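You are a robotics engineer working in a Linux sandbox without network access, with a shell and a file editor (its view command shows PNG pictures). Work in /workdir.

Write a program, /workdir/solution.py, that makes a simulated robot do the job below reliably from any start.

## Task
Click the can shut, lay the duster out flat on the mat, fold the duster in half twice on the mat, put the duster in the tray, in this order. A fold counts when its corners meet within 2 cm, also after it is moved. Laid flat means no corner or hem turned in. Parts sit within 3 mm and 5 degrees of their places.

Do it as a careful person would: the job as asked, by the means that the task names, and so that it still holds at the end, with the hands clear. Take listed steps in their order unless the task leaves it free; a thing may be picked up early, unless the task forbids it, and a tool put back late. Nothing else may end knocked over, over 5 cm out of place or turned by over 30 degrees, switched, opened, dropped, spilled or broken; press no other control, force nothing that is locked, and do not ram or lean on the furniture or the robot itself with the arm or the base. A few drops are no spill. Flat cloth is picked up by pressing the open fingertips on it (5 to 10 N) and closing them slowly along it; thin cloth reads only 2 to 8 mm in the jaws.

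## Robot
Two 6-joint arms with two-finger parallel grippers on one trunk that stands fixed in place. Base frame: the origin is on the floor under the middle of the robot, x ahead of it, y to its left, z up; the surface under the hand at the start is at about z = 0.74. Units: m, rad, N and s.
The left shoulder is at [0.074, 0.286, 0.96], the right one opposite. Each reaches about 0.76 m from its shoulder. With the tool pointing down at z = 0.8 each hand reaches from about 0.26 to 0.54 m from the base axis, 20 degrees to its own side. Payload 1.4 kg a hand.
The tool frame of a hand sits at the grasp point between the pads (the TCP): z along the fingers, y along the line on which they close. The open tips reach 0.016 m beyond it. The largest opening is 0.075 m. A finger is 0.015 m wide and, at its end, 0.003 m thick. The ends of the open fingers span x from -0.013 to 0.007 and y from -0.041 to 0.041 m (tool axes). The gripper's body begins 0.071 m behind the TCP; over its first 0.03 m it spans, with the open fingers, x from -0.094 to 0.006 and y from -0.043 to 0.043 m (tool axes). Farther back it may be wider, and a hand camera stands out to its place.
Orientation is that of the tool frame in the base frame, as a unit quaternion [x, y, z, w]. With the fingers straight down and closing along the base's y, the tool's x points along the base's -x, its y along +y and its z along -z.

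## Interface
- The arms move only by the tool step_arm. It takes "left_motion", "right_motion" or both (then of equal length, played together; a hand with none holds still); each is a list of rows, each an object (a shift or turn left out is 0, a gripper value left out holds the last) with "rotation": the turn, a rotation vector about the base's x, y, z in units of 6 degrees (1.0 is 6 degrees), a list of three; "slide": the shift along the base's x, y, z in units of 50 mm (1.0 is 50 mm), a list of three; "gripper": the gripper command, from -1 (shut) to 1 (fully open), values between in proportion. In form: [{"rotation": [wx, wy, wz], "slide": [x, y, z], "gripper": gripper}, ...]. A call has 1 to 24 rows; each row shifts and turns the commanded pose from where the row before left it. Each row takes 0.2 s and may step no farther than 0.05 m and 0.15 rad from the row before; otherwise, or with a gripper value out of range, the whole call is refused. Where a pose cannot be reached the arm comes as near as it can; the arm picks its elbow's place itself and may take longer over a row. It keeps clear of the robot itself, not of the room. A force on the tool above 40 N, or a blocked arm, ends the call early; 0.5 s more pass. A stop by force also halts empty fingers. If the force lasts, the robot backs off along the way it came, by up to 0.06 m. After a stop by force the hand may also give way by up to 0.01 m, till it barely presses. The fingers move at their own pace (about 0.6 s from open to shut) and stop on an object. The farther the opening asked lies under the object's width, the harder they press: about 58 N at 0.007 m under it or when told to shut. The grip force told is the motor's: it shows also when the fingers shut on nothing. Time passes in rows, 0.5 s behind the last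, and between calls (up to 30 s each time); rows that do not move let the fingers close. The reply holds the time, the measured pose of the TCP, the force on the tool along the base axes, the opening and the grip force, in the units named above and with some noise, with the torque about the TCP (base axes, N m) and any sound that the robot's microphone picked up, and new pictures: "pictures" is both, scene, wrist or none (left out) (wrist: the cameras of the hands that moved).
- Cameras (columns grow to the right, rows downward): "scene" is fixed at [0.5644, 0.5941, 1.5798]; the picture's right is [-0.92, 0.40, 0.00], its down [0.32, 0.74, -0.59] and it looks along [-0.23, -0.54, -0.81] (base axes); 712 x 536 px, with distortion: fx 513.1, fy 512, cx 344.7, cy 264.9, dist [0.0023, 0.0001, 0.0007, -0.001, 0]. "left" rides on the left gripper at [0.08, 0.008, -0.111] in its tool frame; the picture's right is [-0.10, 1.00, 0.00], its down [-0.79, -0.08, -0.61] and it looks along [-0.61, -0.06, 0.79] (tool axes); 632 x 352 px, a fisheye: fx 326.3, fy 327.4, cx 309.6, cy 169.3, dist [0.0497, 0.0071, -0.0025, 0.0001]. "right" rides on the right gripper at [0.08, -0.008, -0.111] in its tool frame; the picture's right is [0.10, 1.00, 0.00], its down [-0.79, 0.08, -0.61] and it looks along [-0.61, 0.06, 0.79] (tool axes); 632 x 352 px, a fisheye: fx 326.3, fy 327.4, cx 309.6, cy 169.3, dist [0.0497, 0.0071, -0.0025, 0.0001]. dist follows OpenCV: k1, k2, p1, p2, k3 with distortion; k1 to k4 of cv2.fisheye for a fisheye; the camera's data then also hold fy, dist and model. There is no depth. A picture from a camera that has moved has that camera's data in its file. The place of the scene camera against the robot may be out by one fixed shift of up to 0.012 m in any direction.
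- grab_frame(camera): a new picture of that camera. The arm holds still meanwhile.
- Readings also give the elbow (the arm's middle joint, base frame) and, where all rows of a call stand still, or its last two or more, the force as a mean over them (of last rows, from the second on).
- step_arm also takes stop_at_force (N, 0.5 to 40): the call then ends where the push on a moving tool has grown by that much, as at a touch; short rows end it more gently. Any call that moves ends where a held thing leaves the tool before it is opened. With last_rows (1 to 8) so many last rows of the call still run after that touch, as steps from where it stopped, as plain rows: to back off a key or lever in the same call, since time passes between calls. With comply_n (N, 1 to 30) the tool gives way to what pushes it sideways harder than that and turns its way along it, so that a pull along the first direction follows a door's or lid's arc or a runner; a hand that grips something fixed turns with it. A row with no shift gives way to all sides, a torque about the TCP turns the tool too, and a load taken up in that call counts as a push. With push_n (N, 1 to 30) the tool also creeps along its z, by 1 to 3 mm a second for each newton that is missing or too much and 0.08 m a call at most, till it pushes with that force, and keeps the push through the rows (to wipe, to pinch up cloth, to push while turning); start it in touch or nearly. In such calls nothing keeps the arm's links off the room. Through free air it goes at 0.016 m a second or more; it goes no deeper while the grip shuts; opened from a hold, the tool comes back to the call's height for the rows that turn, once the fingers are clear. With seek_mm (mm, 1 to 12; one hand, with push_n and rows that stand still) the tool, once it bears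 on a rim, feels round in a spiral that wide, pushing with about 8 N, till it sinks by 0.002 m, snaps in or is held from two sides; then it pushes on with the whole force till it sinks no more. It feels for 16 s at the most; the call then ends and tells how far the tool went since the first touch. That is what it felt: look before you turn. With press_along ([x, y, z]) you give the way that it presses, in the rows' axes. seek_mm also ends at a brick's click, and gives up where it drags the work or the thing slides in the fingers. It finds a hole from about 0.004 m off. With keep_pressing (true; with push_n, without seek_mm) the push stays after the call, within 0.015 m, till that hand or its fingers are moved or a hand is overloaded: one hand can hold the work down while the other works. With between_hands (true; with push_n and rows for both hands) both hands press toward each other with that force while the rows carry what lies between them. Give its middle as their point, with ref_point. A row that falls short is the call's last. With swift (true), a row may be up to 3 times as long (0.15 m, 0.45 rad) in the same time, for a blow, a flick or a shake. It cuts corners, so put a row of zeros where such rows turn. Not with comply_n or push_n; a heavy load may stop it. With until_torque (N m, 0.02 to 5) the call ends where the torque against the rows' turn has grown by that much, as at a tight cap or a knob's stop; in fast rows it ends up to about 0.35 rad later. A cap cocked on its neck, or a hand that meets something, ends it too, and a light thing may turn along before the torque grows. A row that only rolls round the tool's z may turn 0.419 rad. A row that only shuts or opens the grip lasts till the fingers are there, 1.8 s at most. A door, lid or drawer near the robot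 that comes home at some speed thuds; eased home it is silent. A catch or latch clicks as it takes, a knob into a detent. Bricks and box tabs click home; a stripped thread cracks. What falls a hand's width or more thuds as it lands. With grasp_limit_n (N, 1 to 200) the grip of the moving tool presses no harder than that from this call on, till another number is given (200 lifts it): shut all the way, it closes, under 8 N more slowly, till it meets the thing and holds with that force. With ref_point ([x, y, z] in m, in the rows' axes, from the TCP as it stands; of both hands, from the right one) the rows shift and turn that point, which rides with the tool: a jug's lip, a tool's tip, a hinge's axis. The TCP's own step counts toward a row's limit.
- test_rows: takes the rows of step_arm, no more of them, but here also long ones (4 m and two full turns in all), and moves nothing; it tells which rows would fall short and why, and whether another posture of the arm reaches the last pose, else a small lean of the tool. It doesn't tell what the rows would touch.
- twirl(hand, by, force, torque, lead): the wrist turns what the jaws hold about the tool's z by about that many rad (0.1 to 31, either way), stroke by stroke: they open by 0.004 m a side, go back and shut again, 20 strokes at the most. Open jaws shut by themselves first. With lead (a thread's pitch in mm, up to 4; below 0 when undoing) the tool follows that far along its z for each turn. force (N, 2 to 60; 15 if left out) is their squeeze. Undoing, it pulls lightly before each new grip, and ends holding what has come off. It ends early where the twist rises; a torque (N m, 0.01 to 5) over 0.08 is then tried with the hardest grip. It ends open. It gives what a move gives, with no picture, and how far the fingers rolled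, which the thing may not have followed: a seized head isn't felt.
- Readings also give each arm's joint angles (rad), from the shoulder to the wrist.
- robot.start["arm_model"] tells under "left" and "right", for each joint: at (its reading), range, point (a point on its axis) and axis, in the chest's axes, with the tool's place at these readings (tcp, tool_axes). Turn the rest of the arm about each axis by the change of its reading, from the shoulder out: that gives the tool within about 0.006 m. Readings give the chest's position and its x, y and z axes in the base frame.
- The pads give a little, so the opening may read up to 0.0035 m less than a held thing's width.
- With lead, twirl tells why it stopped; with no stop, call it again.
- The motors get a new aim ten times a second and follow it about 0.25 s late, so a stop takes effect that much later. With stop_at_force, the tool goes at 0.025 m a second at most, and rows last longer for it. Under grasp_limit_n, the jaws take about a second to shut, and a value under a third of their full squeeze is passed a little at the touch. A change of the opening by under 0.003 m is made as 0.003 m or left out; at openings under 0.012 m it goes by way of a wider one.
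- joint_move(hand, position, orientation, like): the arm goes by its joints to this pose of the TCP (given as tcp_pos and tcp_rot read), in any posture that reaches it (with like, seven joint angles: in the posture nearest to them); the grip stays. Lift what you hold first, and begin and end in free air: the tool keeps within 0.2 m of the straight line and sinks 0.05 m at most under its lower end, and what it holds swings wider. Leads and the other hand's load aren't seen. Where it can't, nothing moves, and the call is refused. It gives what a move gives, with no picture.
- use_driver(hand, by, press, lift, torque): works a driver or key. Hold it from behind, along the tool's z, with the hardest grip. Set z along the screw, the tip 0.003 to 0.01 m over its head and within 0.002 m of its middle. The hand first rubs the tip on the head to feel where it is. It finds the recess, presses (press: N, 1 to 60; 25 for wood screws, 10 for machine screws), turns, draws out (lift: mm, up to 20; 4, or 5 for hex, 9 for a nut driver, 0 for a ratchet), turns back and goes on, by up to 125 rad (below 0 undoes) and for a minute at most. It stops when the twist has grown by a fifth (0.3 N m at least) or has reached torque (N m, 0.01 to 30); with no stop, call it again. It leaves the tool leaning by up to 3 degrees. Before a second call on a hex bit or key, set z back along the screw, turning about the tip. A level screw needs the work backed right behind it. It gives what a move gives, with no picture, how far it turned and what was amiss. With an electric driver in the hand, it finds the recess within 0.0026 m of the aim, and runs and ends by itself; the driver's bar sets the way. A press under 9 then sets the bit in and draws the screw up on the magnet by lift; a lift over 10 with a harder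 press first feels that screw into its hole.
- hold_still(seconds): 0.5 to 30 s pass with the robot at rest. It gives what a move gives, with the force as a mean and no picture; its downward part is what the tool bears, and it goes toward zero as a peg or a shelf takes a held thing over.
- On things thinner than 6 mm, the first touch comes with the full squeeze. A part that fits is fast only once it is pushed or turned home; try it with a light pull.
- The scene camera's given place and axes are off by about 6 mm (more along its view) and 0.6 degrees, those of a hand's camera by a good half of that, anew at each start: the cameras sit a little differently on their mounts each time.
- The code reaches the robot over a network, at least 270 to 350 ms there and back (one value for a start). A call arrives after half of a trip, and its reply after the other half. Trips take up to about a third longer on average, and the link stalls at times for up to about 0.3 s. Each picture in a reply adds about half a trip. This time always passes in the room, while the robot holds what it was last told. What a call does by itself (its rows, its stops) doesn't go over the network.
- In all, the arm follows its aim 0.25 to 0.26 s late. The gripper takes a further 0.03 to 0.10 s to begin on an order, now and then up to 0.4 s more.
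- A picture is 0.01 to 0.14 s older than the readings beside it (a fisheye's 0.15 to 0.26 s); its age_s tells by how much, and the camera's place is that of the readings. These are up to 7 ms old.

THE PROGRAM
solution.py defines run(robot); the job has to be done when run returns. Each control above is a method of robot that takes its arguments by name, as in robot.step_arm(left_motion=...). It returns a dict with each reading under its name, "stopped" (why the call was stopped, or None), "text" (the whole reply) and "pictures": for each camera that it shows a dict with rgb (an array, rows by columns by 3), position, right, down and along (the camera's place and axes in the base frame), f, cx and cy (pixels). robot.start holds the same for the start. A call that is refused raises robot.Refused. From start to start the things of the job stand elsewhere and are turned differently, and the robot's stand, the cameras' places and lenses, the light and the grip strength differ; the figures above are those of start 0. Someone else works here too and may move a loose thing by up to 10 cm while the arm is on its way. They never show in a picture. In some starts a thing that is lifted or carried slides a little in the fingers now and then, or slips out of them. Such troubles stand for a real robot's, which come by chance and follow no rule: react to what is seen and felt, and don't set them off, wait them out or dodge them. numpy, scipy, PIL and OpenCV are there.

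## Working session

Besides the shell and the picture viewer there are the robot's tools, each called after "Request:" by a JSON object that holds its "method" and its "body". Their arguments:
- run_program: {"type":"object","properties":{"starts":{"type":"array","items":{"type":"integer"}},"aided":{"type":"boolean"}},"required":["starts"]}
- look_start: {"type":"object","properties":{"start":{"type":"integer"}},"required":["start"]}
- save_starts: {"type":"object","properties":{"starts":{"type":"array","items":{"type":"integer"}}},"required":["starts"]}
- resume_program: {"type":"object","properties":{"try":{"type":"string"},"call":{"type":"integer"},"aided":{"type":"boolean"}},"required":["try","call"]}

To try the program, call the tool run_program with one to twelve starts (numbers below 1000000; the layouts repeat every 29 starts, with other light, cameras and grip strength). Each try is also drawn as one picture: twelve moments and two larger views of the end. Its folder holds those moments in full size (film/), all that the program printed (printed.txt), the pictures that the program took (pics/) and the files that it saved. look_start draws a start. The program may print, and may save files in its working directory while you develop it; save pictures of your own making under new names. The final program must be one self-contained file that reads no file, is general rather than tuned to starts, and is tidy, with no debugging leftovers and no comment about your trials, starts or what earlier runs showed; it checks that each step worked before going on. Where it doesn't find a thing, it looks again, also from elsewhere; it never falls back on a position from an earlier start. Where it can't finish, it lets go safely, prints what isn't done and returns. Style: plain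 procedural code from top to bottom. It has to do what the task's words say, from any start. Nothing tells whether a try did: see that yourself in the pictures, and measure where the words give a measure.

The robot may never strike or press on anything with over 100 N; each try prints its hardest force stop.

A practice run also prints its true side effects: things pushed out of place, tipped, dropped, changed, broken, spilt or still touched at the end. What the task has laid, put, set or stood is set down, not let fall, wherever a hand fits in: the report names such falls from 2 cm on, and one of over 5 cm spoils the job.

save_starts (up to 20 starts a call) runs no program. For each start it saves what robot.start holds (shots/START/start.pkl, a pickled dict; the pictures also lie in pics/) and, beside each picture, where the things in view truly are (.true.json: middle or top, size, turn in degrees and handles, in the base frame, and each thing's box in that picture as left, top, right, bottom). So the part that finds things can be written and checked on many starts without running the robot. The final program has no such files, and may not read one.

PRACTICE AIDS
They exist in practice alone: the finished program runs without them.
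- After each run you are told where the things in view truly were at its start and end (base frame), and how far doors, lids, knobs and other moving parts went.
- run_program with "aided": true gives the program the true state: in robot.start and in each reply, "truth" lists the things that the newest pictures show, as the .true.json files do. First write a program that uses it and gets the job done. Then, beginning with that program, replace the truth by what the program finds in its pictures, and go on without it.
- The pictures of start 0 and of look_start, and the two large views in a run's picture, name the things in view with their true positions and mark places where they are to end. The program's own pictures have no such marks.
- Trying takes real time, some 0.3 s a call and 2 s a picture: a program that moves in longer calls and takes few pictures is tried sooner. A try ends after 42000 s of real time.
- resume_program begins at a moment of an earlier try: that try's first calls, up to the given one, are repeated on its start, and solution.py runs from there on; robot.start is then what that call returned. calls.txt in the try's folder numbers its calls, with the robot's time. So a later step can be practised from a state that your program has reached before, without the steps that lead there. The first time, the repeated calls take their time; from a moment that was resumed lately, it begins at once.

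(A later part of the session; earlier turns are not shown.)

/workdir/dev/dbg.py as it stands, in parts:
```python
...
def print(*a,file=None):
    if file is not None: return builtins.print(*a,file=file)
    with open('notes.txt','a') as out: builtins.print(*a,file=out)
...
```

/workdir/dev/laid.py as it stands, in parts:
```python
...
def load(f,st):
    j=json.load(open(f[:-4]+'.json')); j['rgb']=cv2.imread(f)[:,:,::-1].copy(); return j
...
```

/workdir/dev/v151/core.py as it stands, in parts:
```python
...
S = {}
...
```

```bash
cd /workdir/dev; cat see.py tray.py; cat dbg.py
```

```text
# ---------------------------------------------------------------- seeing the duster

HEM = 0.297
STEP = 0.002


def covered(view):
    """The pixels that the robot itself fills."""
    log = view["log"]
    mask = tidy((np.ptp(log, axis=2) < 0.22) & (log.max(2) < 4.3), 5).astype(np.uint8)
    if view["name"] == "scene":
        return mask
    points = project(view, hand_points(*to_true(view["name"], view["pivot"], view["tool"]), view["opening"]))
    fingers = points[:30].reshape(5, 2, 3, 2)
    for part in (fingers[:, 0], fingers[:, 1], fingers[4]):
        cv2.fillConvexPoly(mask, cv2.convexHull(part.reshape(-1, 2).astype(np.int32)), 1)
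    return cv2.dilate(mask, np.ones((9, 9), np.uint8))


def duster_borders(view, centre, half, level=0.003):
    """The outlines of the duster's visible parts, largest first: points anticlockwise in even steps, and which are not hidden."""
    cell = 0.0015 if half > 0.2 else 0.001
    grid, log, seen = overhead(view, centre, half, level, cell)
    hidden = ~seen | (overhead(dict(view, log=covered(view)), centre, half, level, cell)[1] > 0)
    hidden[[0, -1]] = hidden[:, [0, -1]] = True
    hidden = cv2.dilate(hidden.astype(np.uint8), np.ones((5, 5), np.uint8)) > 0
    borders = []
    for part in blobs(tidy(colour(log, "yellow") & seen), 0.0005 / cell ** 2):
        columns, rows = max(cv2.findContours(part.astype(np.uint8), cv2.RETR_EXTERNAL, cv2.CHAIN_APPROX_NONE)[0], key=len)[:, 0].T
        points = sum(np.roll(grid[rows, columns], k, axis=0) for k in (-1, 0, 1)) / 3
        walked = np.r_[0, np.cumsum(np.linalg.norm(np.diff(points, axis=0), axis=1))]
        picks = np.searchsorted(walked, np.arange(0, walked[-1], STEP))
        if cv2.contourArea(points.astype(np.float32), True) < 0:
            picks = picks[::-1]
        borders.append((points[picks], ~hidden[rows, columns][picks]))
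    return borders


def duster_border(view, centre, half, level=0.003):
    return (duster_borders(view, centre, half, level) or [(np.zeros((0, 2)), np.zeros(0, bool))])[0]


def hem_from(border, sure, start, way):
    """The straight stretch of outline that leaves a point: a point on it, its direction and its length."""
    found = border[start], unit(border[(start + 10 * way) % len(border)] - border[start]), 0.0
    for reach in (0.025, 0.04, 0.06, 0.08, 0.12, 0.16, 0.2, 0.25):
        picks = (start + way * np.arange(4, int(reach / STEP))) % len(border)
        middle = border[picks].mean(0)
        along, across = np.linalg.svd(border[picks] - middle, full_matrices=False)[2]
        if not sure[picks].all() or np.abs((border[picks] - middle) @ across).max() > 0.002 + 0.025 * reach:
            break
        found = (middle, along * np.sign(along @ found[1]), reach) if reach < 0.1 else found[:2] + (reach,)
    return found


def corners_of(border, sure):
    """The outline's tips. Ways and hems are the directions and straight lengths to the right and left, seen from outside."""
    ahead, behind = np.roll(border, -10, axis=0) - border, np.roll(border, 10, axis=0) - border
    angles = np.degrees(np.arctan2(behind[:, 1], behind[:, 0]) - np.arctan2(ahead[:, 1], ahead[:, 0])) % 360
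    sharpest = np.min([np.roll(angles, k) for k in range(-7, 8)], axis=0) if len(border) else angles
    corners = []
    for i in np.nonzero((angles == sharpest) & (angles < 140) & sure)[0]:
        (a, right, hem_a), (b, left, hem_b) = hem_from(border, sure, i, 1), hem_from(border, sure, i, -1)
        angle, tip = (heading(left) - heading(right)) % 360, border[i]
        if 60 < angle < 120 and min(hem_a, hem_b) > 0:
            tip = a + right * np.linalg.solve(np.c_[right, -left], b - a)[0]
        blunt = np.linalg.norm(border - tip, axis=1).min()
        corners.append({"tip": tip, "point": border[i], "angle": angle, "inward": heading(right) + angle / 2, "ways": (right, left),
                        "hems": (hem_a, hem_b), "blunt": blunt, "clean": abs(angle - 90) < 15 and min(hem_a, hem_b) > 0.03 and blunt < 0.008})
    return corners


def corners_in(view, centre, half, level=0.003):
    return [corner for part in duster_borders(view, centre, half, level) for corner in corners_of(*part)]


def area_of(border):
    """An outline's area as a share of the whole duster's."""
    return cv2.contourArea(border.astype(np.float32)) / HEM ** 2 if len(border) else 0.0


def corner_at(border, sure, point, inward):
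    """The corner at a point of an outline; where the outline is round, a blunt one stands in."""
    near = [c for c in corners_of(border, sure) if length(c["point"] - point) < 0.012 and abs(wrap(c["inward"] - inward)) < 50]
    blunt = {"tip": point, "point": point, "angle": 180, "inward": inward, "ways": (direction(inward - 45), direction(inward + 45)),
             "hems": (0, 0), "blunt": 0.02, "clean": False}
    return min(near, key=lambda c: length(c["point"] - point), default=blunt)


def outermost(parts, outward, centre=(0, 0), reach=np.inf):
    """The visible corner that stands out farthest in a direction, within reach of a point, or None."""
    found = []
    for border, sure in parts:
        points = border[sure & (np.linalg.norm(border - centre, axis=1) < reach)]
        if len(points):
            found.append(corner_at(border, sure, points[np.argmax(points @ direction(outward))], outward + 180))
    return max(found, key=lambda c: c["point"] @ direction(outward), default=None)


def four_corners(border, face=0.0):
    """The outline's corners toward near right, far right, far left and near left, and the sides that end at them."""
    if not len(border):
        return None, np.zeros(4)
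    four = [outermost([(border, np.ones(len(border), bool))], face + outward) for outward in (-135, -45, 45, 135)]
    return four, np.array([length(four[k]["tip"] - four[k - 1]["tip"]) for k in range(4)])


def beyond_mat(border):
    """How far an outline reaches over the mat's edge."""
    x, y, turn, a, b = S["mat"]
    return float((np.abs((border - [x, y]) @ rot([0, 0, turn])[:2, :2]) - [a, b]).max())


def layer_gap(view, near, inward, level):
    """At a folded corner: the tip that all hems frame, how far apart the layers' tips lie, and the top one's. Edges show as fine shadows."""
    grid, log, seen = overhead(view, near + 0.03 * direction(inward), 0.075, level, 0.0005)
    hems, lost = np.array([direction(inward - 45), direction(inward + 45)]), 0.04
    cloth = blobs(tidy(colour(log, "yellow") & seen), 8000)
    if not cloth:
        return near, lost, near
    shade = cv2.GaussianBlur(log[..., :2].mean(2), (0, 0), 1.3)
    slope = np.dstack([cv2.Sobel(shade, -1, 0, 1), cv2.Sobel(shade, -1, 1, 0)])
    slope /= np.median(np.linalg.norm(slope[cloth[0]], axis=1)) + 1e-6
    steep = np.linalg.norm(slope, axis=2)
    plain = cloth[0] & ~np.any(blobs((steep > 2.4) & (np.abs(slope @ direction(inward)) > 0.3 * steep), 70), axis=0)
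    top = blobs(cv2.distanceTransform(plain.astype(np.uint8), cv2.DIST_L2, 5) > 10, 1000)

    def tip_of(mask, reach):
        inside = grid[mask] @ hems.T
        return inside[inside.sum(1) < inside.sum(1).min() + reach].min(0) @ hems

    tip = tip_of(cloth[0], 0.03)
    depth = (grid - tip) @ hems.T
    inner = (cv2.erode(cloth[0].astype(np.uint8), np.ones((21, 21), np.uint8)) > 0) & (depth.min(2) > 0.026) & (depth.sum(2) < 0.1)
    flap = (np.abs(slope[inner] @ direction(inward)) > 3.5).sum()
    DBG[:] = grid, log, top and top[0], ~plain, flap, [] #dbg
    if not top:
        return tip, lost, tip
    tips = [tip_of(top[0], 0.008) - 0.011 * direction(inward)]
    for k, short in enumerate(hems @ (tips[0] - tip)):
        if short > 0.007:
            tips.append(tip_of(cloth[0] & (depth[..., k] < short - 0.004), 0.004))
    DBG[5] = tips #dbg
    return tip, lost if flap > 200 else max(length(a - b) for a in tips for b in tips + [tip]), tips[0]


# ---------------------------------------------------------------- the tray

def wall_grip(tray, wall, along, flip, lean):
    """The hand's pose on one of the tray's walls."""
    middle, turn = tray
    xy = middle + (TRAY_SIDE / 2 - 0.003) * direction(turn + wall) + along * direction(turn + wall + 90)
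    return above(xy, 0.013), tool(turn + wall + flip, lean)


def slide_tray(tray, goal, posts):
    """Slide the tray by one wall; gives the hand's poses at the start and the end, or None."""
    hand = "left"
    goal = goal[0], tray[1] + wrap(goal[1] - tray[1], 90)

    def cost(choice):
        poses = [wall_grip(place, *choice) for place in (tray, goal)]
        return (abs(choice[1]) * 10 + abs(choice[3]) / 20 + 30 * max(0, 0.3 - min(margin(hand, *p) for p in poses))
                + sum(abs(wrap(heading(-R[:, 0]) - heading(p - shoulder(hand)))) / 180 for p, R in poses)
                + 150 * max(0, 0.03 - min(clearance(hand_points(*p, 0.045), posts) for p in poses)))

    choice = min(((wall, along, flip, lean) for wall in (0, 90, 180, 270) for along in (-0.06, 0, 0.06)
                  for flip in (-90, 90) for lean in (0, 10, 20)), key=cost)
    p, R = wall_grip(tray, *choice)
    travel({hand: (p + 0.035 * UP, R)}, widths={hand: 0.045})
    settle({hand: (p + 0.03 * UP, R)}, 0.004)
    if not (shift([hand], -0.028 * UP, 0.005, stop_at_force=8) and settle({hand: (p, R)}, 0.003)):
        return None
    grip([hand], [0], grasp_limit_n=25)
    if not 0.0015 < opening(hand) < 0.012:
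        return None
    before, off = pose(hand), aim(hand)[0] - pose(hand)[0]
    rows = int(max(length(goal[0] - tray[0]) / 0.015, abs(goal[1] - tray[1]) / 4)) + 1
    path = [wall_grip((tray[0] + t * (goal[0] - tray[0]), tray[1] + t * (goal[1] - tray[1])), *choice) for t in np.arange(1, rows + 1) / rows]
    play({hand: [(q + off * UP, Q) for q, Q in path] + [None] * 2})
    settle({hand: path[-1]}, 0.004, 1)
    return before, pose(hand)


def move_tray(goal, posts, tolerance):
    """Bring the tray to a place, looking after each slide. The place that it came from is kept."""
    slid = None
    for attempt in range(5):
        tray = search_tray()
        if tray is None:
            park()
            continue
        if slid and "tray_home" not in S:
            (p0, R0), (p1, R1) = slid
            back = R0 @ R1.T
            S["tray_home"] = p0[:2] + back[:2, :2] @ (tray[0] - p1[:2]), tray[1] + heading(back[:, 0])
        S["tray"], place = tray, goal(tray)
        if length(place[0] - tray[0]) < tolerance and abs(wrap(place[1] - tray[1], 90)) < 6:
            return True
        if attempt < 4:
            slid = slide_tray(tray, place, posts)
            grip(["left"], [0.045] * 2, grasp_limit_n=200)
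            shift(["left"], 0.06 * UP, 0.02)
            park()
    return False


def clear_mat():
    """Slide the tray off the mat, to its left."""
    x, y, turn, _, half = S["mat"]
    return move_tray(lambda tray: (np.array([np.clip(tray[0][0], x - 0.05, 0.5), y + half + 0.145]), np.degrees(turn)), np.zeros((0, 3)), 0.015)
import time, pickle, os
np.set_printoptions(precision=3, suppress=True, linewidth=170)
T0 = time.time()
def truth(name="duster"):
    for cam in ("scene", "right", "left"):
        g = S["robot"].grab_frame(camera=cam); r = [t for t in g["truth"] if t["name"] == name]
        if cam == "scene": LAST[:] = [g["pictures"][cam]]
        if r: return r[0]
    return {"centre": None}
def frame():
    m = np.array([t for t in S["robot"].start["truth"] if t["name"] == "mat"][0]["top"]) if "off" not in S else None
    if m is not None: S["off"] = m
    return lambda p: np.r_[S["mat"][:2], 0] + (np.array(p) - S["off"] * [1, 1, 0]) @ rot([0, 0, S["mat"][2]]).T
def cloth(tag=""):
    t = truth(); c = frame()(t["own_corners"])
    d = [round(float(np.linalg.norm(c[i] - c[j])), 3) for i, j in [(0, 1), (1, 2), (2, 3), (3, 0), (0, 2), (1, 3)]]
    print("%.0f" % S["reply"]["time"], tag, c.round(3).tolist(), t["lies_open"], t["top_z"], d)
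    return c
def show(tag, hands=HANDS):
    r = S["reply"]
    print("%.0f %s" % (r["time"], tag), *["%s p%s aim%s f%s o%.4f" % (h[0], pose(h)[0], aim(h)[0], r[h + "_wrist_force"], r[h + "_opening"]) for h in hands], (r["stopped"] or "")[24:90])
def keep():
    pickle.dump({k: v for k, v in S.items() if k not in ("robot", "reply")}, open("state.pkl", "wb"))
def restore(robot, name):
    robot.start["pictures"] = robot.grab_frame(camera="scene")["pictures"]; begin(robot); a = S["aim"]
    S.update(pickle.load(open("/workdir/runs/%s/state.pkl" % name, "rb"))); [restart(h) for h in HANDS]
def both(x,yc,w,h,yaw=25,step=0.025,least=15,**o):
    move({hd: posed(hd,above((x,yc+w/2*SIDE[hd]),h),-yaw*SIDE[hd],least,65) for hd in HANDS},step,**o)
def note(tag):
    c = frame()(truth()["own_corners"]); 
    print("%.0f"%S["reply"]["time"], tag, (c*100).round(0).astype(int).tolist(), *["%s%s %.1f"%(h[0],(pose(h)[0]*100).round(0).astype(int).tolist(),opening(h)*1000) for h in HANDS if opening(h)<0.03])
    return c
def dists(c): return [round(length(c[i]-c[j])*100) for i,j in [(0,1),(1,2),(2,3),(3,0),(0,2),(1,3)]]
def startno(): return int(os.getcwd().split('start')[-1])
def true_corners(): return frame()(truth()['own_corners'])
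def report(tag):
    t=truth(); c=frame()(t['own_corners']); print(tag,'open %.2f top %.3f'%(t['lies_open'],t['top_z']),dists(c)); return c,frame()(t['centre']),t['lies_open']
import sys
_play=play
def play(paths,widths=None,**o):
    ok=_play(paths,widths,**o); r=S['reply']; f=sys._getframe(1); names=[]
    while f and len(names)<3:
        if f.f_code.co_name not in ('move','shift','grip','<genexpr>'): names.append(f.f_code.co_name)
        f=f.f_back
    with open('log.txt','a') as out:
        print('%.0f'%r['time'],'<'.join(names[:2]),*['%s %s d%s y%.0f p%.0f r%.1f f%s o%.1f'%(h[0],np.round((pose(h)[0]-TABLE*UP)*1000).astype(int),np.round((aim(h)[0]-pose(h)[0])*1000).astype(int),heading(pose(h)[1][:,1])-90,np.degrees(np.arcsin(-pose(h)[1][2,0])),np.degrees(np.arcsin(pose(h)[1][2,1])),np.round(r[h+'_wrist_force']).astype(int),opening(h)*1000) for h in paths],'STOP '+r['stopped'][:110] if r['stopped'] else '',r.get('heard') or '',*[l[:150] for l in r['text'].split('\n') if not l.startswith(('left_','right_','left joints','right joints','time','chest','stopped','heard')) and 'picture' not in l and l.strip()],file=out)
    return ok
def pairs(tag):
    t=truth(); c=frame()(t['own_corners']); print(tag,'open %.2f top %.3f'%(t['lies_open'],t['top_z']),((c-TABLE*UP)*1000).round().astype(int).tolist(),[round(length(c[i]-c[j])*1000) for i,j in [(0,1),(1,2),(2,3),(3,0),(0,2),(1,3)]]); return c
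import builtins
def print(*a,file=None):
    if file is not None: return builtins.print(*a,file=file)
    with open('notes.txt','a') as out: builtins.print(*a,file=out)
LAST=[]; COUNT=[0]
def shot(tag):
    v=make_view('scene',S['reply'],LAST[0]); size=315; c=S['mat'][:2]+[-0.01,0.03]; g=np.linspace(0.25,-0.25,size); X,Y=np.meshgrid(c[0]+g,c[1]+g,indexing='ij')
    px=project(v,np.c_[X.ravel(),Y.ravel(),np.full(X.size,TABLE+0.003)]).reshape(size,size,2); COUNT[0]+=1
    cv2.imwrite('s%03d_%s.jpg'%(COUNT[0],tag.strip().replace(' ','_').replace('?','')),sample(v['rgb'],px)[:,:,::-1]); return COUNT[0]
def report(tag):
    t=truth(); c=frame()(t['own_corners']); print('#%d'%shot('%s %.2f'%(tag,t['lies_open'])),tag.strip(),'%.2f'%t['lies_open'],dists(c),'z',np.round((c[:,2]-TABLE)*100).astype(int)); return c
def pairs(tag):
    t=truth(); c=frame()(t['own_corners']); print('#%d'%shot(tag),tag.strip(),'%.2f'%t['lies_open'],((c-TABLE*UP)*1000).round().astype(int).tolist(),sorted(round(length(c[i]-c[j])*1000) for i,j in [(0,1),(1,2),(2,3),(3,0),(0,2),(1,3)])); return c
def mark(tag):
    print('== %s t=%.0f'%(tag,S['reply']['time'])); keep()
def film(hand,tag):
    im=(S['reply'] if hand in S['reply'].get('pictures',{}) else S['robot'].grab_frame(camera=hand))['pictures'][hand]['rgb'][::-1,::-1,::-1]; COUNT[0]+=1; cv2.imwrite('w%03d_%s.jpg'%(COUNT[0],tag),im)
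def pairs(tag):
    t=truth(); c=frame()(t['own_corners']); c=c[np.argsort(c[:,1])]
    print('#%d'%shot(tag),tag.strip(),'%.2f'%t['lies_open'],((c-TABLE*UP)*1000).round().astype(int).tolist(),[d for d in sorted(round(length(c[i]-c[j])*1000) for i,j in [(0,1),(1,2),(2,3),(3,0),(0,2),(1,3)]) if d<200][-2:]); return c
def pop_queue():
    L=open('/workdir/dev/queue.txt').read().strip().split('\n'); open('/workdir/dev/queue.txt','w').write('\n'.join(L[1:]+L[:1])); return eval(L[0])
def peek(hand, tag, tip, inward):
    v = hover(hand, tip + 0.015 * direction(inward), posed(hand, above(tip, 0.06), inward)[1], 0.06, OPEN); c = pairs(tag + hand[0])
    pickle.dump(({k: x for k, x in v.items() if k != "log"}, {k: x for k, x in S.items() if k in ("error", "tip", "mat", "white", "tray")}, c, tip, inward), open("p%03d_%s.pkl" % (COUNT[0], tag), "wb"))
DBG=[]
def keep_view(v, hand, tag, tip, gap, inward, level):
    tag='tray' if level>0.01 else 'twice' if level>0.005 else 'once'; c = pairs(tag + hand[0]); print(' gap %.0f e%d'%(gap*1000,DBG[4] if DBG else -1))
    pickle.dump(({k: x for k, x in v.items() if k != "log"}, {k: x for k, x in S.items() if k in ("error", "tip", "mat", "white", "tray")}, c, tip, inward), open("p%03d_%s.pkl" % (COUNT[0], tag), "wb"))
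_fold_once=fold_once
def fold_once(four):
    c=true_corners(); S['roles']=[int(np.argmin(np.linalg.norm(c[:,:2]-four[k]['point'],axis=1))) for k in (1,0,3,2)]; return _fold_once(four)
def pairs(tag):
    t=truth(); c=frame()(t['own_corners']); c=c[S.get('roles',np.argsort(c[:,2]))]
    print('#%d'%shot(tag),tag.strip(),'%.2f'%t['lies_open'],((c-TABLE*UP)*1000).round().astype(int).tolist()); return c
def closeup(hand, c, tag):
    spot=c["point"]+0.02*direction(c["inward"]); yaw=heading(spot-shoulder(hand)[:2]); yaw+=np.clip(wrap(c["inward"]-yaw),-60,60)
    v=hover(hand, spot+0.02*direction(yaw), posed(hand, above(spot,0.08), yaw)[1], 0.07); t=true_corners(); k=np.argmin(np.linalg.norm(t[:,:2]-c["point"],axis=1))
    im=v["rgb"][...,::-1].copy(); u,w=project(v,t[k])[0]; cv2.circle(im,(int(u),int(w)),2,(0,0,255),-1); u,w=project(v,above(spot,0))[0]
    COUNT[0]+=1; cv2.imwrite("s%03d_%s.jpg"%(COUNT[0],tag),cv2.resize(cv2.getRectSubPix(im,(200,200),(float(u),float(w)))[::-1,::-1],(315,315)))
    print("#%d"%COUNT[0],tag,((t[k]-TABLE*UP)*1000).round(),"diag %.0f"%(length(t[k]-t[k-2])*1000))
def side_truth(v, hand, tag, tip, inward):
    c=true_corners()[S["roles"]]; c=c[:2] if hand=="right" else c[2:]; COUNT[0]+=1
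    pickle.dump(({k: x for k, x in v.items() if k != "log"}, {k: x for k, x in S.items() if k in ("error", "tip", "mat", "white", "tray")}, c, tip, inward), open("p%03d_%s.pkl" % (COUNT[0], tag), "wb"))
    cv2.imwrite('w%03d_%s.jpg'%(COUNT[0],tag),v['rgb'][::-1,::-1,::-1]); return c.mean(0)[:2]
```

```bash
cd /workdir/dev; cat rel.py; python3 rel.py 151 | cut -c1-230
```

```text
import sys,glob,re,numpy as np
# rel.py RUN [starts]: corner offsets per stage, compact; order LR UR UL LL
for r in ['/workdir/runs/%s_start%s'%(sys.argv[1],s) for s in sys.argv[2:]] or sorted(glob.glob('/workdir/runs/%s_*'%sys.argv[1]),key=lambda r:int(r.split('start')[1])):
    out=[]
    for l in open(r+'/notes.txt'):
        m=re.match(r'#(\d+) (\w+) ([\d.]+) (\[\[.*\]\])',l); l=l.rstrip()
        if m and m.group(2) not in ('truly','lifted','coming','released'):
            c=np.array(eval(m.group(4))); f=lambda v:'%d,%d,%d'%tuple(v); t=m.group(2)
            if t=='oncer': out.append('R '+f(c[1]-c[0]))
            elif t=='hang': out.append('h%d,%d,%d'%tuple(c[1:,2]-c[0,2]))
            elif t=='oncel': out.append('L '+f(c[2]-c[3]))
            else:
                d=c[:,None]-c[None]; out.append('%s %d/%d'%(t[:5],np.linalg.norm(d[...,:2],axis=2).max(),np.linalg.norm(d,axis=2).max())+(' ('+' '.join(f(v) for v in c[1:]-c[0])+')' if t not in ('scooped','raised','rim','down','home') else ''))
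        elif l.startswith(' gap'): out[-1]+=re.sub(r' \(.*\)| e0$','',l).replace('gap ','g')
        elif l.startswith(' scoop'): out.append('o'+l.split()[-1])
        elif l.startswith(' middle'): out.append('m%s%s/%s'%(l.split()[1],l.split()[3],l.split()[5]))
        elif l.startswith(' ridge'): out.append(re.sub(' +',' ',l[7:].replace('surplus ','s').replace('got ','@').replace('in ','i')).replace('[ ','['))
        elif l.startswith(' behind') and float(l.split()[1])>0.3: out.append('BEHIND')
        elif l.startswith('== flat'): out.append('\n  '+l[3:].replace('True ',''))
        elif re.match('strip|square',l): out.append(l[:2]+str([round(float(x)*1000) for x in re.search(r'\[(.*?)\]',l).group(1).split()]).replace(' ',''))
        elif re.match(r'Not|The |{',l): out.append(l[:90] if l[0]=='{' else l[:15])
    print('---',r.split('start')[1],'|'.join(out))
--- 152 
  flat t=384|mr-3/2:0|ml-2/3:1|L -3,1,6 g2|R -11,5,7 g13|st[305,142,305,143]|o3.3|st[298,144,304,133]|o6.9|sq[164,157]|twice 32/33 (-11,4,5 -21,10,9 -22,24,9) g40 e606|twice 32/33 (-11,4,4 -21,9,5 -26,20,6) g19 e37|twice 33/34 (-1
  flat t=959|mr-2/4:-10|ml-1/6:3|L -4,2,1 g0|R -8,4,7 g15|st[302,140,301,145]|o5.1|sq[150,162]|twice 9/14 (-9,3,2 -8,-1,12 -4,5,12) g13|sq[150,162]|o4.2|scoop 8/14|rim 5/13|sq[153,147]|trayl 8/15 (-3,0,5 -1,0,14 -4,7,13) g11|home 
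--- 153 
  flat t=342|mr0/-2:2|ml2/1:1|L -7,2,6 g1|R -10,5,1 g5|st[305,142,295,144]|o3.0|st[299,143,284,141]|o4.4|sq[148,164]|twice 16/16 (-8,4,2 -2,-6,7 -1,10,10) g19 e51|twice 17/17 (-8,4,1 -2,-7,4 -3,10,8) g19 e72|twice 17/17 (-8,4,1 -2
  flat t=1070|mr2/-10:-7|ml7/-2:-3|L -6,0,3 g1|R -3,2,4 g2|st[296,143,298,146]|o3.0|st[287,142,292,139]|o3.3|st[287,142,301,134]|o3.7|sq[166,149]|twice 12/19 (-4,3,2 -3,-9,11 -1,-3,19) g7|sq[167,148]|o3.3|scoop 12/18|rim 13/18|sq[
  flat False t=1948|Not done: lay t
--- 154 
  flat False t=1809|Not done: lay t
--- 155 
  flat t=367|mr7/-3:5|ml0/-1:0|L -4,-1,-1 g3|R -7,0,4 g4 e3|st[294,145,297,137]|o2.8|st[288,145,297,134]|o8.8|sq[157,153]|twice 13/13 (-5,-1,3 -3,3,9 0,11,5) g19|twice 12/12 (-5,-1,4 -3,3,9 1,10,5) g18|twice 13/13 (-4,0,2 -2,5,8 1
  flat t=1484|mr-1/-1:2|ml7/-3:8|L -10,28,1 g2|R -5,9,-4 g7 e2|st[301,141,299,135]|o6.8|sq[155,153]|twice 35/41 (-6,8,-3 0,4,8 21,28,21) g31 e32|twice 31/39 (-6,7,-3 0,3,7 18,26,22) g28 e25|twice 25/34 (-5,7,-2 0,4,6 12,22,23) g29
  flat False t=1852|Not done: lay t
--- 156 
  flat t=795|mr2/-3:3|ml-0/-5:-8|L -28,-1,9 g8|R -4,1,2 g3|st[308,145,296,138]|o3.4|st[290,144,285,135]|o6.1|sq[156,158]|twice 14/20 (-3,1,3 -4,3,18 1,14,15) g18 e96|twice 13/19 (-3,1,4 -4,4,17 1,13,15) g17 e87|twice 13/20 (-3,1,3
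--- 157 
  flat t=275|mr-3/8:3|mr-4/9:5|ml-2/-0:1|L -7,0,5 g0|R -3,3,6 g3|st[298,143,295,145]|o2.7|st[290,145,284,144]|o2.3|st[275,144,257,143]|sq[276,157]|
  flat t=679|mr1/2:-0|ml0/0:3|L -4,-4,3 g5|R -2,0,8 g2|st[297,145,291,142]|o4.2|sq[154,157]|twice 7/21 (-2,-1,8 0,-3,9 2,4,21) g8|sq[155,155]|o3.8|scoop 7/21|rim 7/21|sq[156,151]|trayl 8/21 (0,-1,10 4,-5,13 0,3,21) g9|home 8/21|Th
--- 158 
  flat t=999|mr1/-2:-1|ml2/-0:7|L -7,2,9 g1|R -2,1,-1 g4|st[298,132,299,145]|o3.8|sq[155,155]|twice 13/23 (-7,1,-1 -2,-11,7 4,-4,19) g16|twice 13/19 (-7,2,0 -2,-11,8 2,-4,16) g13|sq[152,155]|o5.1|scoop 13/19|rim 17/22|sq[160,153]|
  flat t=1597|mr-0/5:2|ml-2/4:4|L -6,-6,4 g6|R -8,-4,3 g3|st[305,148,299,146]|o8.6|sq[156,153]|twice 12/13 (-4,-1,3 0,3,6 4,8,8) g15|twice 10/11 (-4,-2,3 1,2,5 3,6,6) g12|sq[156,153]|o4.8|scoop 12/12|rim 15/16|sq[159,149]|trayl 15
--- 159 
  flat t=849|mr-5/-20:-29|mr-0/12:3|mr-0/10:0|ml-2/-1:-7|L 5,-4,13 g2|R -11,-4,5 g1|st[291,137,291,147]|o7.4|sq[156,153]|twice 12/17 (-9,0,3 -1,3,5 0,9,15) g14|twice 11/15 (-10,0,2 -2,3,4 -2,8,12) g12|sq[156,153]|o3.3|scoop 13/16|
  flat t=1410|mr2/-0:1|ml2/-11:-6|L -2,-2,0 g3|R -21,-12,7 g5|st[307,151,293,141]|o3.7|sq[157,152]|twice 26/26 (-22,-14,2 -14,-13,17 -11,-10,17) g15|twice 26/26 (-22,-14,2 -15,-14,15 -12,-11,15) g12|sq[156,152]|o3.7|scoop 25/25|ri
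  flat False t=1980|Not done: lay t
--- 160 
  flat t=445|mr3/-1:5|ml2/-6:-9|L -4,-2,-1 g7|R -8,2,1 g4 e2|st[301,141,295,142]|o6.2|sq[151,157]|twice 13/15 (-6,2,3 0,0,13 7,3,11) g13|sq[151,157]|o3.8|scoop 14/16|rim 11/14|sq[156,147]|trayl 10/13 (-2,-1,6 6,0,10 7,5,10) g11|ho
--- 161 
  flat t=398|mr1/-3:-3|ml-3/-3:-7|L -2,-6,16 g2|R -6,0,2 g3|st[300,144,290,142]|o3.1|st[283,144,279,138]|o7.6|sq[150,222]|
  flat t=901|mr-4/4:3|ml2/-4:3|L -5,-4,0 g4|R -8,-4,0 g2|st[293,143,296,142]|o4.5|sq[156,151]|twice 18/27 (-7,-3,0 -13,6,14 -6,15,21) g16|twice 17/26 (-7,-3,0 -13,6,12 -6,14,20) g15|sq[155,151]|o3.4|scoop 17/25|rim 18/24|sq[156,14
  flat t=1682|mr-4/-6:-4|ml0/-18:-17|ml1/12:13|ml-0/-6:-5|L -9,8,0 g4|R -1,6,0 g10|st[300,136,293,140]|o3.4|st[284,134,294,142]|o7.6|sq[163,149]|twice 20/26 (-2,7,0 3,-8,21 11,11,13) g11|sq[162,150]|o7.0|scoop 18/27|rim 29/33|sq[1
--- 162 
  flat t=298|mr-1/-1:1|ml-1/2:-4|L -9,2,2 g2|R -3,3,1 g4|st[296,142,291,139]|o3.1|st[283,141,291,134]|o5.0|sq[156,152]|twice 7/12 (-2,3,2 -7,-2,10 -4,5,11) g8|sq[156,152]|o4.2|scoop 7/12|rim 11/15|sq[153,150]|trayl 10/15 (-3,-2,3 
--- 163 
  flat False t=1843|Not done: lay t
```

```bash
cd /workdir/dev; cat gs.py; ls /workdir/runs | sed 's/_.*//' | uniq -c | awk '$1>=6' | tail -12; python3 - <<'P'
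import glob,re,numpy as np
for run in ('139','140','141','142','143','144','151'):
  for r in sorted(glob.glob('/workdir/runs/%s_*'%run)):
    try: L=open(r+'/notes.txt').read().split('\n')
    except: continue
    last=None
    for i,l in enumerate(L):
        m=re.match(r'#(\d+) (twicer|trayl) ([\d.]+) (\[\[.*\]\])',l)
        if m and L[i+1].startswith(' gap'):
            c=np.array(eval(m.group(4))); d=c[:,None]-c[None]
            s='%d/%d g%s'%(np.linalg.norm(d[...,:2],axis=2).max(),np.linalg.norm(d,axis=2).max(),L[i+1].split()[1])
            if m.group(2)=='twicer': last=s
            else: print(r[14:],'#'+m.group(1),'mat',last,'| tray',s,(c[1:]-c[0]).tolist())
P
```

```text
import sys,glob,re,numpy as np
rows=[]
for r in sorted(glob.glob('/workdir/runs/*_start*')):
    n=int(r.split('/')[-1][:3])
    if n<int(sys.argv[1]): continue
    try: L=open(r+'/notes.txt').read().split('\n')
    except: continue
    for l,k in zip(L,L[1:]):
        m=re.match(r'#(\d+) (twicer|trayl) ([\d.]+) (\[\[.*\]\])',l)
        if m and k.startswith(' gap'):
            c=np.array(eval(m.group(4))); d=c[:,None]-c[None]; adj=np.linalg.norm(c-np.roll(c,1,0),axis=1).max()
            rows.append((m.group(2),int(k.split()[1]),np.linalg.norm(d[...,:2],axis=2).max(),np.linalg.norm(d,axis=2).max(),adj,r))
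for t in ('twicer','trayl'):
    print(t)
    for lo,hi in ((0,8),(9,11),(12,13),(14,15),(16,18),(19,22),(23,39),(40,99)):
        print(' g%d-%d:'%(lo,hi),' '.join('%d/%d'%(x[2],x[3]) for x in sorted(rows,key=lambda x:x[3]) if x[0]==t and lo<=x[1]<=hi))
     12 074
     12 080
     12 083
     12 091
     12 100
     12 101
     12 107
     12 112
     12 116
     12 141
     12 144
     12 151
141_start133 #29 mat 8/9 g7 | tray 10/11 g10 [[-1, 0, 3], [2, -2, 8], [-5, 6, 9]]
141_start134 #29 mat 19/20 g15 | tray 30/30 g28 [[3, 0, 1], [27, -14, 0], [27, -9, 12]]
141_start135 #29 mat 9/12 g10 | tray 11/13 g7 [[0, -1, 2], [6, -10, 0], [2, -6, 12]]
141_start137 #38 mat 6/16 g9 | tray 7/18 g9 [[0, -2, 5], [5, -3, 9], [4, 4, 18]]
141_start140 #33 mat 8/14 g14 | tray 11/17 g14 [[-2, 0, 3], [2, 3, 10], [-2, 11, 13]]
141_start144 #31 mat 8/15 g10 | tray 19/21 g18 [[-3, -4, 3], [1, -1, 12], [-8, 15, 12]]
144_start138 #35 mat 30/34 g2 | tray 31/36 g62 [[-12, 1, 7], [-11, -5, 11], [-13, 26, 22]]
144_start142 #33 mat 10/14 g7 | tray 8/12 g7 [[-1, -2, 5], [0, -8, 9], [0, -3, 10]]
144_start143 #57 mat 6/16 g10 | tray 16/20 g16 [[0, -5, 1], [7, -6, 11], [3, 10, 14]]
144_start146 #32 mat 9/10 g12 | tray 8/11 g11 [[-4, -2, 2], [-3, -5, 5], [-5, 3, 10]]
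144_start149 #32 mat 8/16 g11 | tray 9/19 g13 [[0, -1, 5], [-1, -1, 9], [-5, 7, 18]]
151_start152 #61 mat 9/14 g13 | tray 8/15 g11 [[-3, 0, 5], [-1, 0, 14], [-4, 7, 13]]
151_start153 #67 mat 12/19 g7 | tray 12/19 g26 [[0, -1, 5], [11, -6, 12], [6, 4, 18]]
151_start155 #37 mat 11/12 g14 | tray 14/14 g18 [[-3, -2, 4], [-1, 6, 4], [-6, 12, 3]]
151_start156 #48 mat 13/20 g15 | tray 12/18 g12 [[0, -3, 3], [-3, 0, 13], [-4, 9, 16]]
151_start157 #53 mat 7/21 g8 | tray 8/21 g9 [[0, -1, 10], [4, -5, 13], [0, 3, 21]]
151_start158 #49 mat 13/19 g13 | tray 17/21 g17 [[-2, -3, 1], [13, -11, 11], [10, -3, 19]]
151_start158 #82 mat 10/11 g12 | tray 15/15 g18 [[2, -3, 5], [12, 5, 5], [11, 9, 6]]
151_start159 #48 mat 11/15 g12 | tray 20/24 g21 [[0, -1, 7], [13, 7, 5], [14, 14, 14]]
151_start159 #80 mat 26/26 g12 | tray 16/17 g22 [[-6, -12, 11], [8, -5, 9], [9, -5, 11]]
151_start160 #30 mat 13/15 g13 | tray 10/13 g11 [[-2, -1, 6], [6, 0, 10], [7, 5, 10]]
151_start161 #58 mat 17/26 g15 | tray 20/30 g21 [[-2, -2, 1], [-14, 4, 12], [-16, 13, 22]]
151_start161 #100 mat 20/26 g11 | tray 26/32 g26 [[-1, 6, 0], [20, -10, 19], [17, 3, 14]]
151_start162 #32 mat 7/12 g8 | tray 10/15 g9 [[-3, -2, 3], [-6, -9, 9], [-10, -2, 11]]
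```

```bash
cd /workdir/runs/151_start157; ls | grep -v '^[swp][0-9]'; grep -n 'slide_tray\|move_tray' log.txt | cut -c1-170; python3 -c "
import pickle; S=pickle.load(open('state.pkl','rb')); print(S['tray'],S['tray_home'],S['mat'])"; cat /workdir/dev/things.py; grep -i -n 'tray' *.txt | grep -v '^log\|^notes' | cut -c1-400 | head
```

```text
calls.txt
film
film.png
log.txt
notes.txt
pics
printed.txt
settle.txt
solution.py
state.pkl
33:89 travel<slide_tray l [408 163  43] d[5 1 5] y-27 p-0 r-0.6 f[-1  0  1] o44.9  
34:90 settle<slide_tray l [416 163  44] d[1 2 4] y-26 p1 r-0.2 f[-4  1  1] o44.9  
35:92 settle<slide_tray l [411 165  42] d[4 2 5] y-27 p-0 r0.1 f[1 0 2] o44.9  
36:94 slide_tray<move_tray l [412 165  16] d[2 2 3] y-27 p-0 r0.1 f[0 0 2] o44.9  
37:95 settle<slide_tray l [413 164  13] d[2 2 4] y-27 p-0 r0.0 f[-1 -1  0] o44.9  
38:98 slide_tray<move_tray l [413 164  12] d[3 2 4] y-26 p-0 r0.0 f[0 0 3] o2.9  
39:101 slide_tray<move_tray l [467 210  14] d[-6  2  3] y-2 p2 r-0.6 f[-2 -1  0] o2.9  
40:102 settle<slide_tray l [464 211  12] d[-9  3  4] y-0 p1 r0.2 f[-3  0  0] o2.9  
41:104 move_tray<clear_mat l [456 214  13] d[0 0 3] y1 p-1 r0.6 f[-3  0  0] o45.1  
42:105 move_tray<clear_mat l [456 213  70] d[0 1 6] y1 p-1 r0.6 f[-1 -1 -1] o45.1  
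(array([0.4676092 , 0.31989825]), -0.7073135375976562) (array([0.46606327, 0.26250558]), -26.99780360279339) [ 0.46674495 -0.00091044 -0.00563031  0.19267608  0.17579339]


# ---------------------------------------------------------------- finding things

CAN = {"colour": "wax", "radius": 0.0255, "height": 0.038}
LID = {"colour": "greenish", "radius": 0.0285, "height": 0.012}
TRAY_SIDE, TRAY_HEIGHT = 0.225, 0.03


def ring_mean(image, inner, outer):
    steps = np.arange(-int(outer), int(outer) + 1)
    far = np.hypot(*np.meshgrid(steps, steps))
    kernel = ((far >= inner) & (far <= outer)).astype(np.float32)
    return cv2.filter2D(image.astype(np.float32), -1, kernel / kernel.sum())


def find_disc(view, disc, centre, reach, level=None, beside=(0, 0)):
    """The middle of a round top within reach of one point and clear of another, and how much of its rim shows (0 to 1)."""
    cell = 0.002 if reach > 0.2 else 0.001 if reach > 0.03 else 0.0005
    level, place = level or disc["height"], camera_pose(view)[0]
    grid, log, seen = overhead(view, centre, reach + disc["radius"] + 0.02, level, cell)
    log = cv2.GaussianBlur(log, (0, 0), 0.8)
    toward, drop = (place[:2] - centre[:2]) / cell, disc["height"] / (place[2] - TABLE - level + disc["height"])
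    gx, gy = (cv2.Sobel(log, -1, *order) / (8000 * cell) for order in ((0, 1), (1, 0)))
    radius, score = disc["radius"] / cell, np.zeros(seen.shape, np.float32)
    for angle in range(0, 180, 6):
        c, s = direction(angle)
        edge = np.linalg.norm(c * gx + s * gy, axis=2) - np.linalg.norm(c * gy - s * gx, axis=2)
        edge = (np.clip(edge, 0, None) / (np.abs(edge) + 0.04) * seen).astype(np.float32)
        for spoke in (radius * direction(angle), -radius * direction(angle)):
            foot = reach < 0.03 and (toward - spoke) @ spoke > 0
            rims = [(spoke, 0.4), (spoke + drop * (toward - spoke), 0.6)] if foot else [(spoke, 1.0)]
            for (x, y), weight in rims:
                score += weight / 60 * cv2.warpAffine(edge, np.float32([[1, 0, -y], [0, 1, -x]]), edge.shape)
    paint = colour(log, disc["colour"]) & seen
    score *= (ring_mean(paint, 0, 0.85 * radius) > 0.45) & (np.linalg.norm(grid - centre[:2], axis=2) < reach)
    score *= np.linalg.norm(grid - beside, axis=2) > 0.04
    if disc is CAN:
        score *= 1 - ring_mean(paint, 1.15 * radius, 1.35 * radius)
    best = np.unravel_index(score.argmax(), score.shape)
    near = np.clip(score - 0.85 * score[best], 0, None) * (np.linalg.norm(grid - grid[best], axis=2) < 0.005) + 1e-12
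    return np.tensordot(near, grid, 2) / near.sum(), float(score[best])


def find_tray(view):
    """The tray's middle and turn, or None if the view does not show all of it."""
    cell, centre = 0.002, S["mat"][:2] + [0, 0.25]
    grid, foot, _ = overhead(view, centre, 0.36, 0.002, cell)
    _, rim, seen = overhead(view, centre, 0.36, TRAY_HEIGHT, cell)
    for part in blobs(tidy(colour(foot, "blue") & colour(rim, "blue") & seen), 0.01 / cell ** 2):
        middle, size, turn = cv2.minAreaRect(grid[part].astype(np.float32))
        if np.abs(np.array(size) - TRAY_SIDE).max() < 0.022:
            return np.array(middle), wrap(turn, 90)
    return None


def ring(centre, radius, top):
    return np.array([above(centre + radius * direction(a), top) for a in range(0, 360, 15)])


def clutter(view, centre, reach):
    """Posts on the coloured things that lie round a point."""
    grid, log, seen = overhead(view, centre, reach, 0.005, 0.003)
    mask = tidy((np.ptp(log, axis=2) > 0.45) & (log.max(2) > 4) & ~colour(log, "green") & seen, 2)
    return np.c_[grid[mask], np.where(colour(log, "yellow")[mask], TABLE + 0.06, TABLE + 0.03)][::2]


def hand_view(hand):
    return views()[hand] if hand in S["reply"].get("pictures", {}) else picture_of(hand)


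def viewpoint(xy, R, distance):
    return above(xy, 0.0) - distance * R[:, 2] + 0.5 * max(0, distance - 0.06) * R[:, 0]


def hover(hand, xy, R, distance, width=OPEN):
    """Look at a point from this far back along the fingers."""
    travel({hand: reaching(hand, viewpoint(xy, R, distance), R)}, 0.1, {hand: width}, pictures="wrist")
    return hand_view(hand)


def overlook(hand, xy, distance=0.26):
    """Look down on a point from high up, leaning no more than the arm needs."""
    turns = [tool(heading(xy - shoulder(hand)[:2]) + off, pitch) for pitch in range(0, 45, 5) for off in (0, -45, 45, -90, 90)]
    return hover(hand, xy, max(turns, key=lambda R: min(0.2, margin(hand, viewpoint(xy, R, distance), R))), distance)


def search(disc, hand, **options):
    """Find a disc in the scene picture, or else by sweeping the hand's camera over the table."""
    centre = S["mat"][:2] + [0, -0.2]
    xy, score = find_disc(look(), disc, centre, 0.4, **options)
    for spot in centre + [(-0.08, -0.05), (0.06, -0.05), (-0.08, -0.25), (0.0, 0.12)]:
        if score > 0.35:
            break
        xy, score = find_disc(overlook(hand, spot, 0.2), disc, spot, 0.22, **options)
    return xy if score > 0.35 else None


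def search_tray():
    """Find the tray in the scene picture, or else from high above with the left hand's camera."""
    tray = find_tray(look())
    for dx, dy in ((0.0, 0.3), (-0.06, 0.25), (0.06, 0.35)):
        if tray is None:
            tray = find_tray(overlook("left", S["mat"][:2] + [dx, dy]))
    return tray


def tray_posts(middle, turn):
    along = np.linspace(-1, 1, 21)[:, None]
    return np.array([above(xy, TRAY_HEIGHT) for a in turn + np.arange(0, 360, 90)
                     for xy in middle + TRAY_SIDE / 2 * (direction(a) + along * direction(a + 90))])
settle.txt:5:slide_tray 2 3.1 4.0
settle.txt:6:slide_tray 1 0.6 3.0
settle.txt:7:slide_tray 0 4.5 4.0
```

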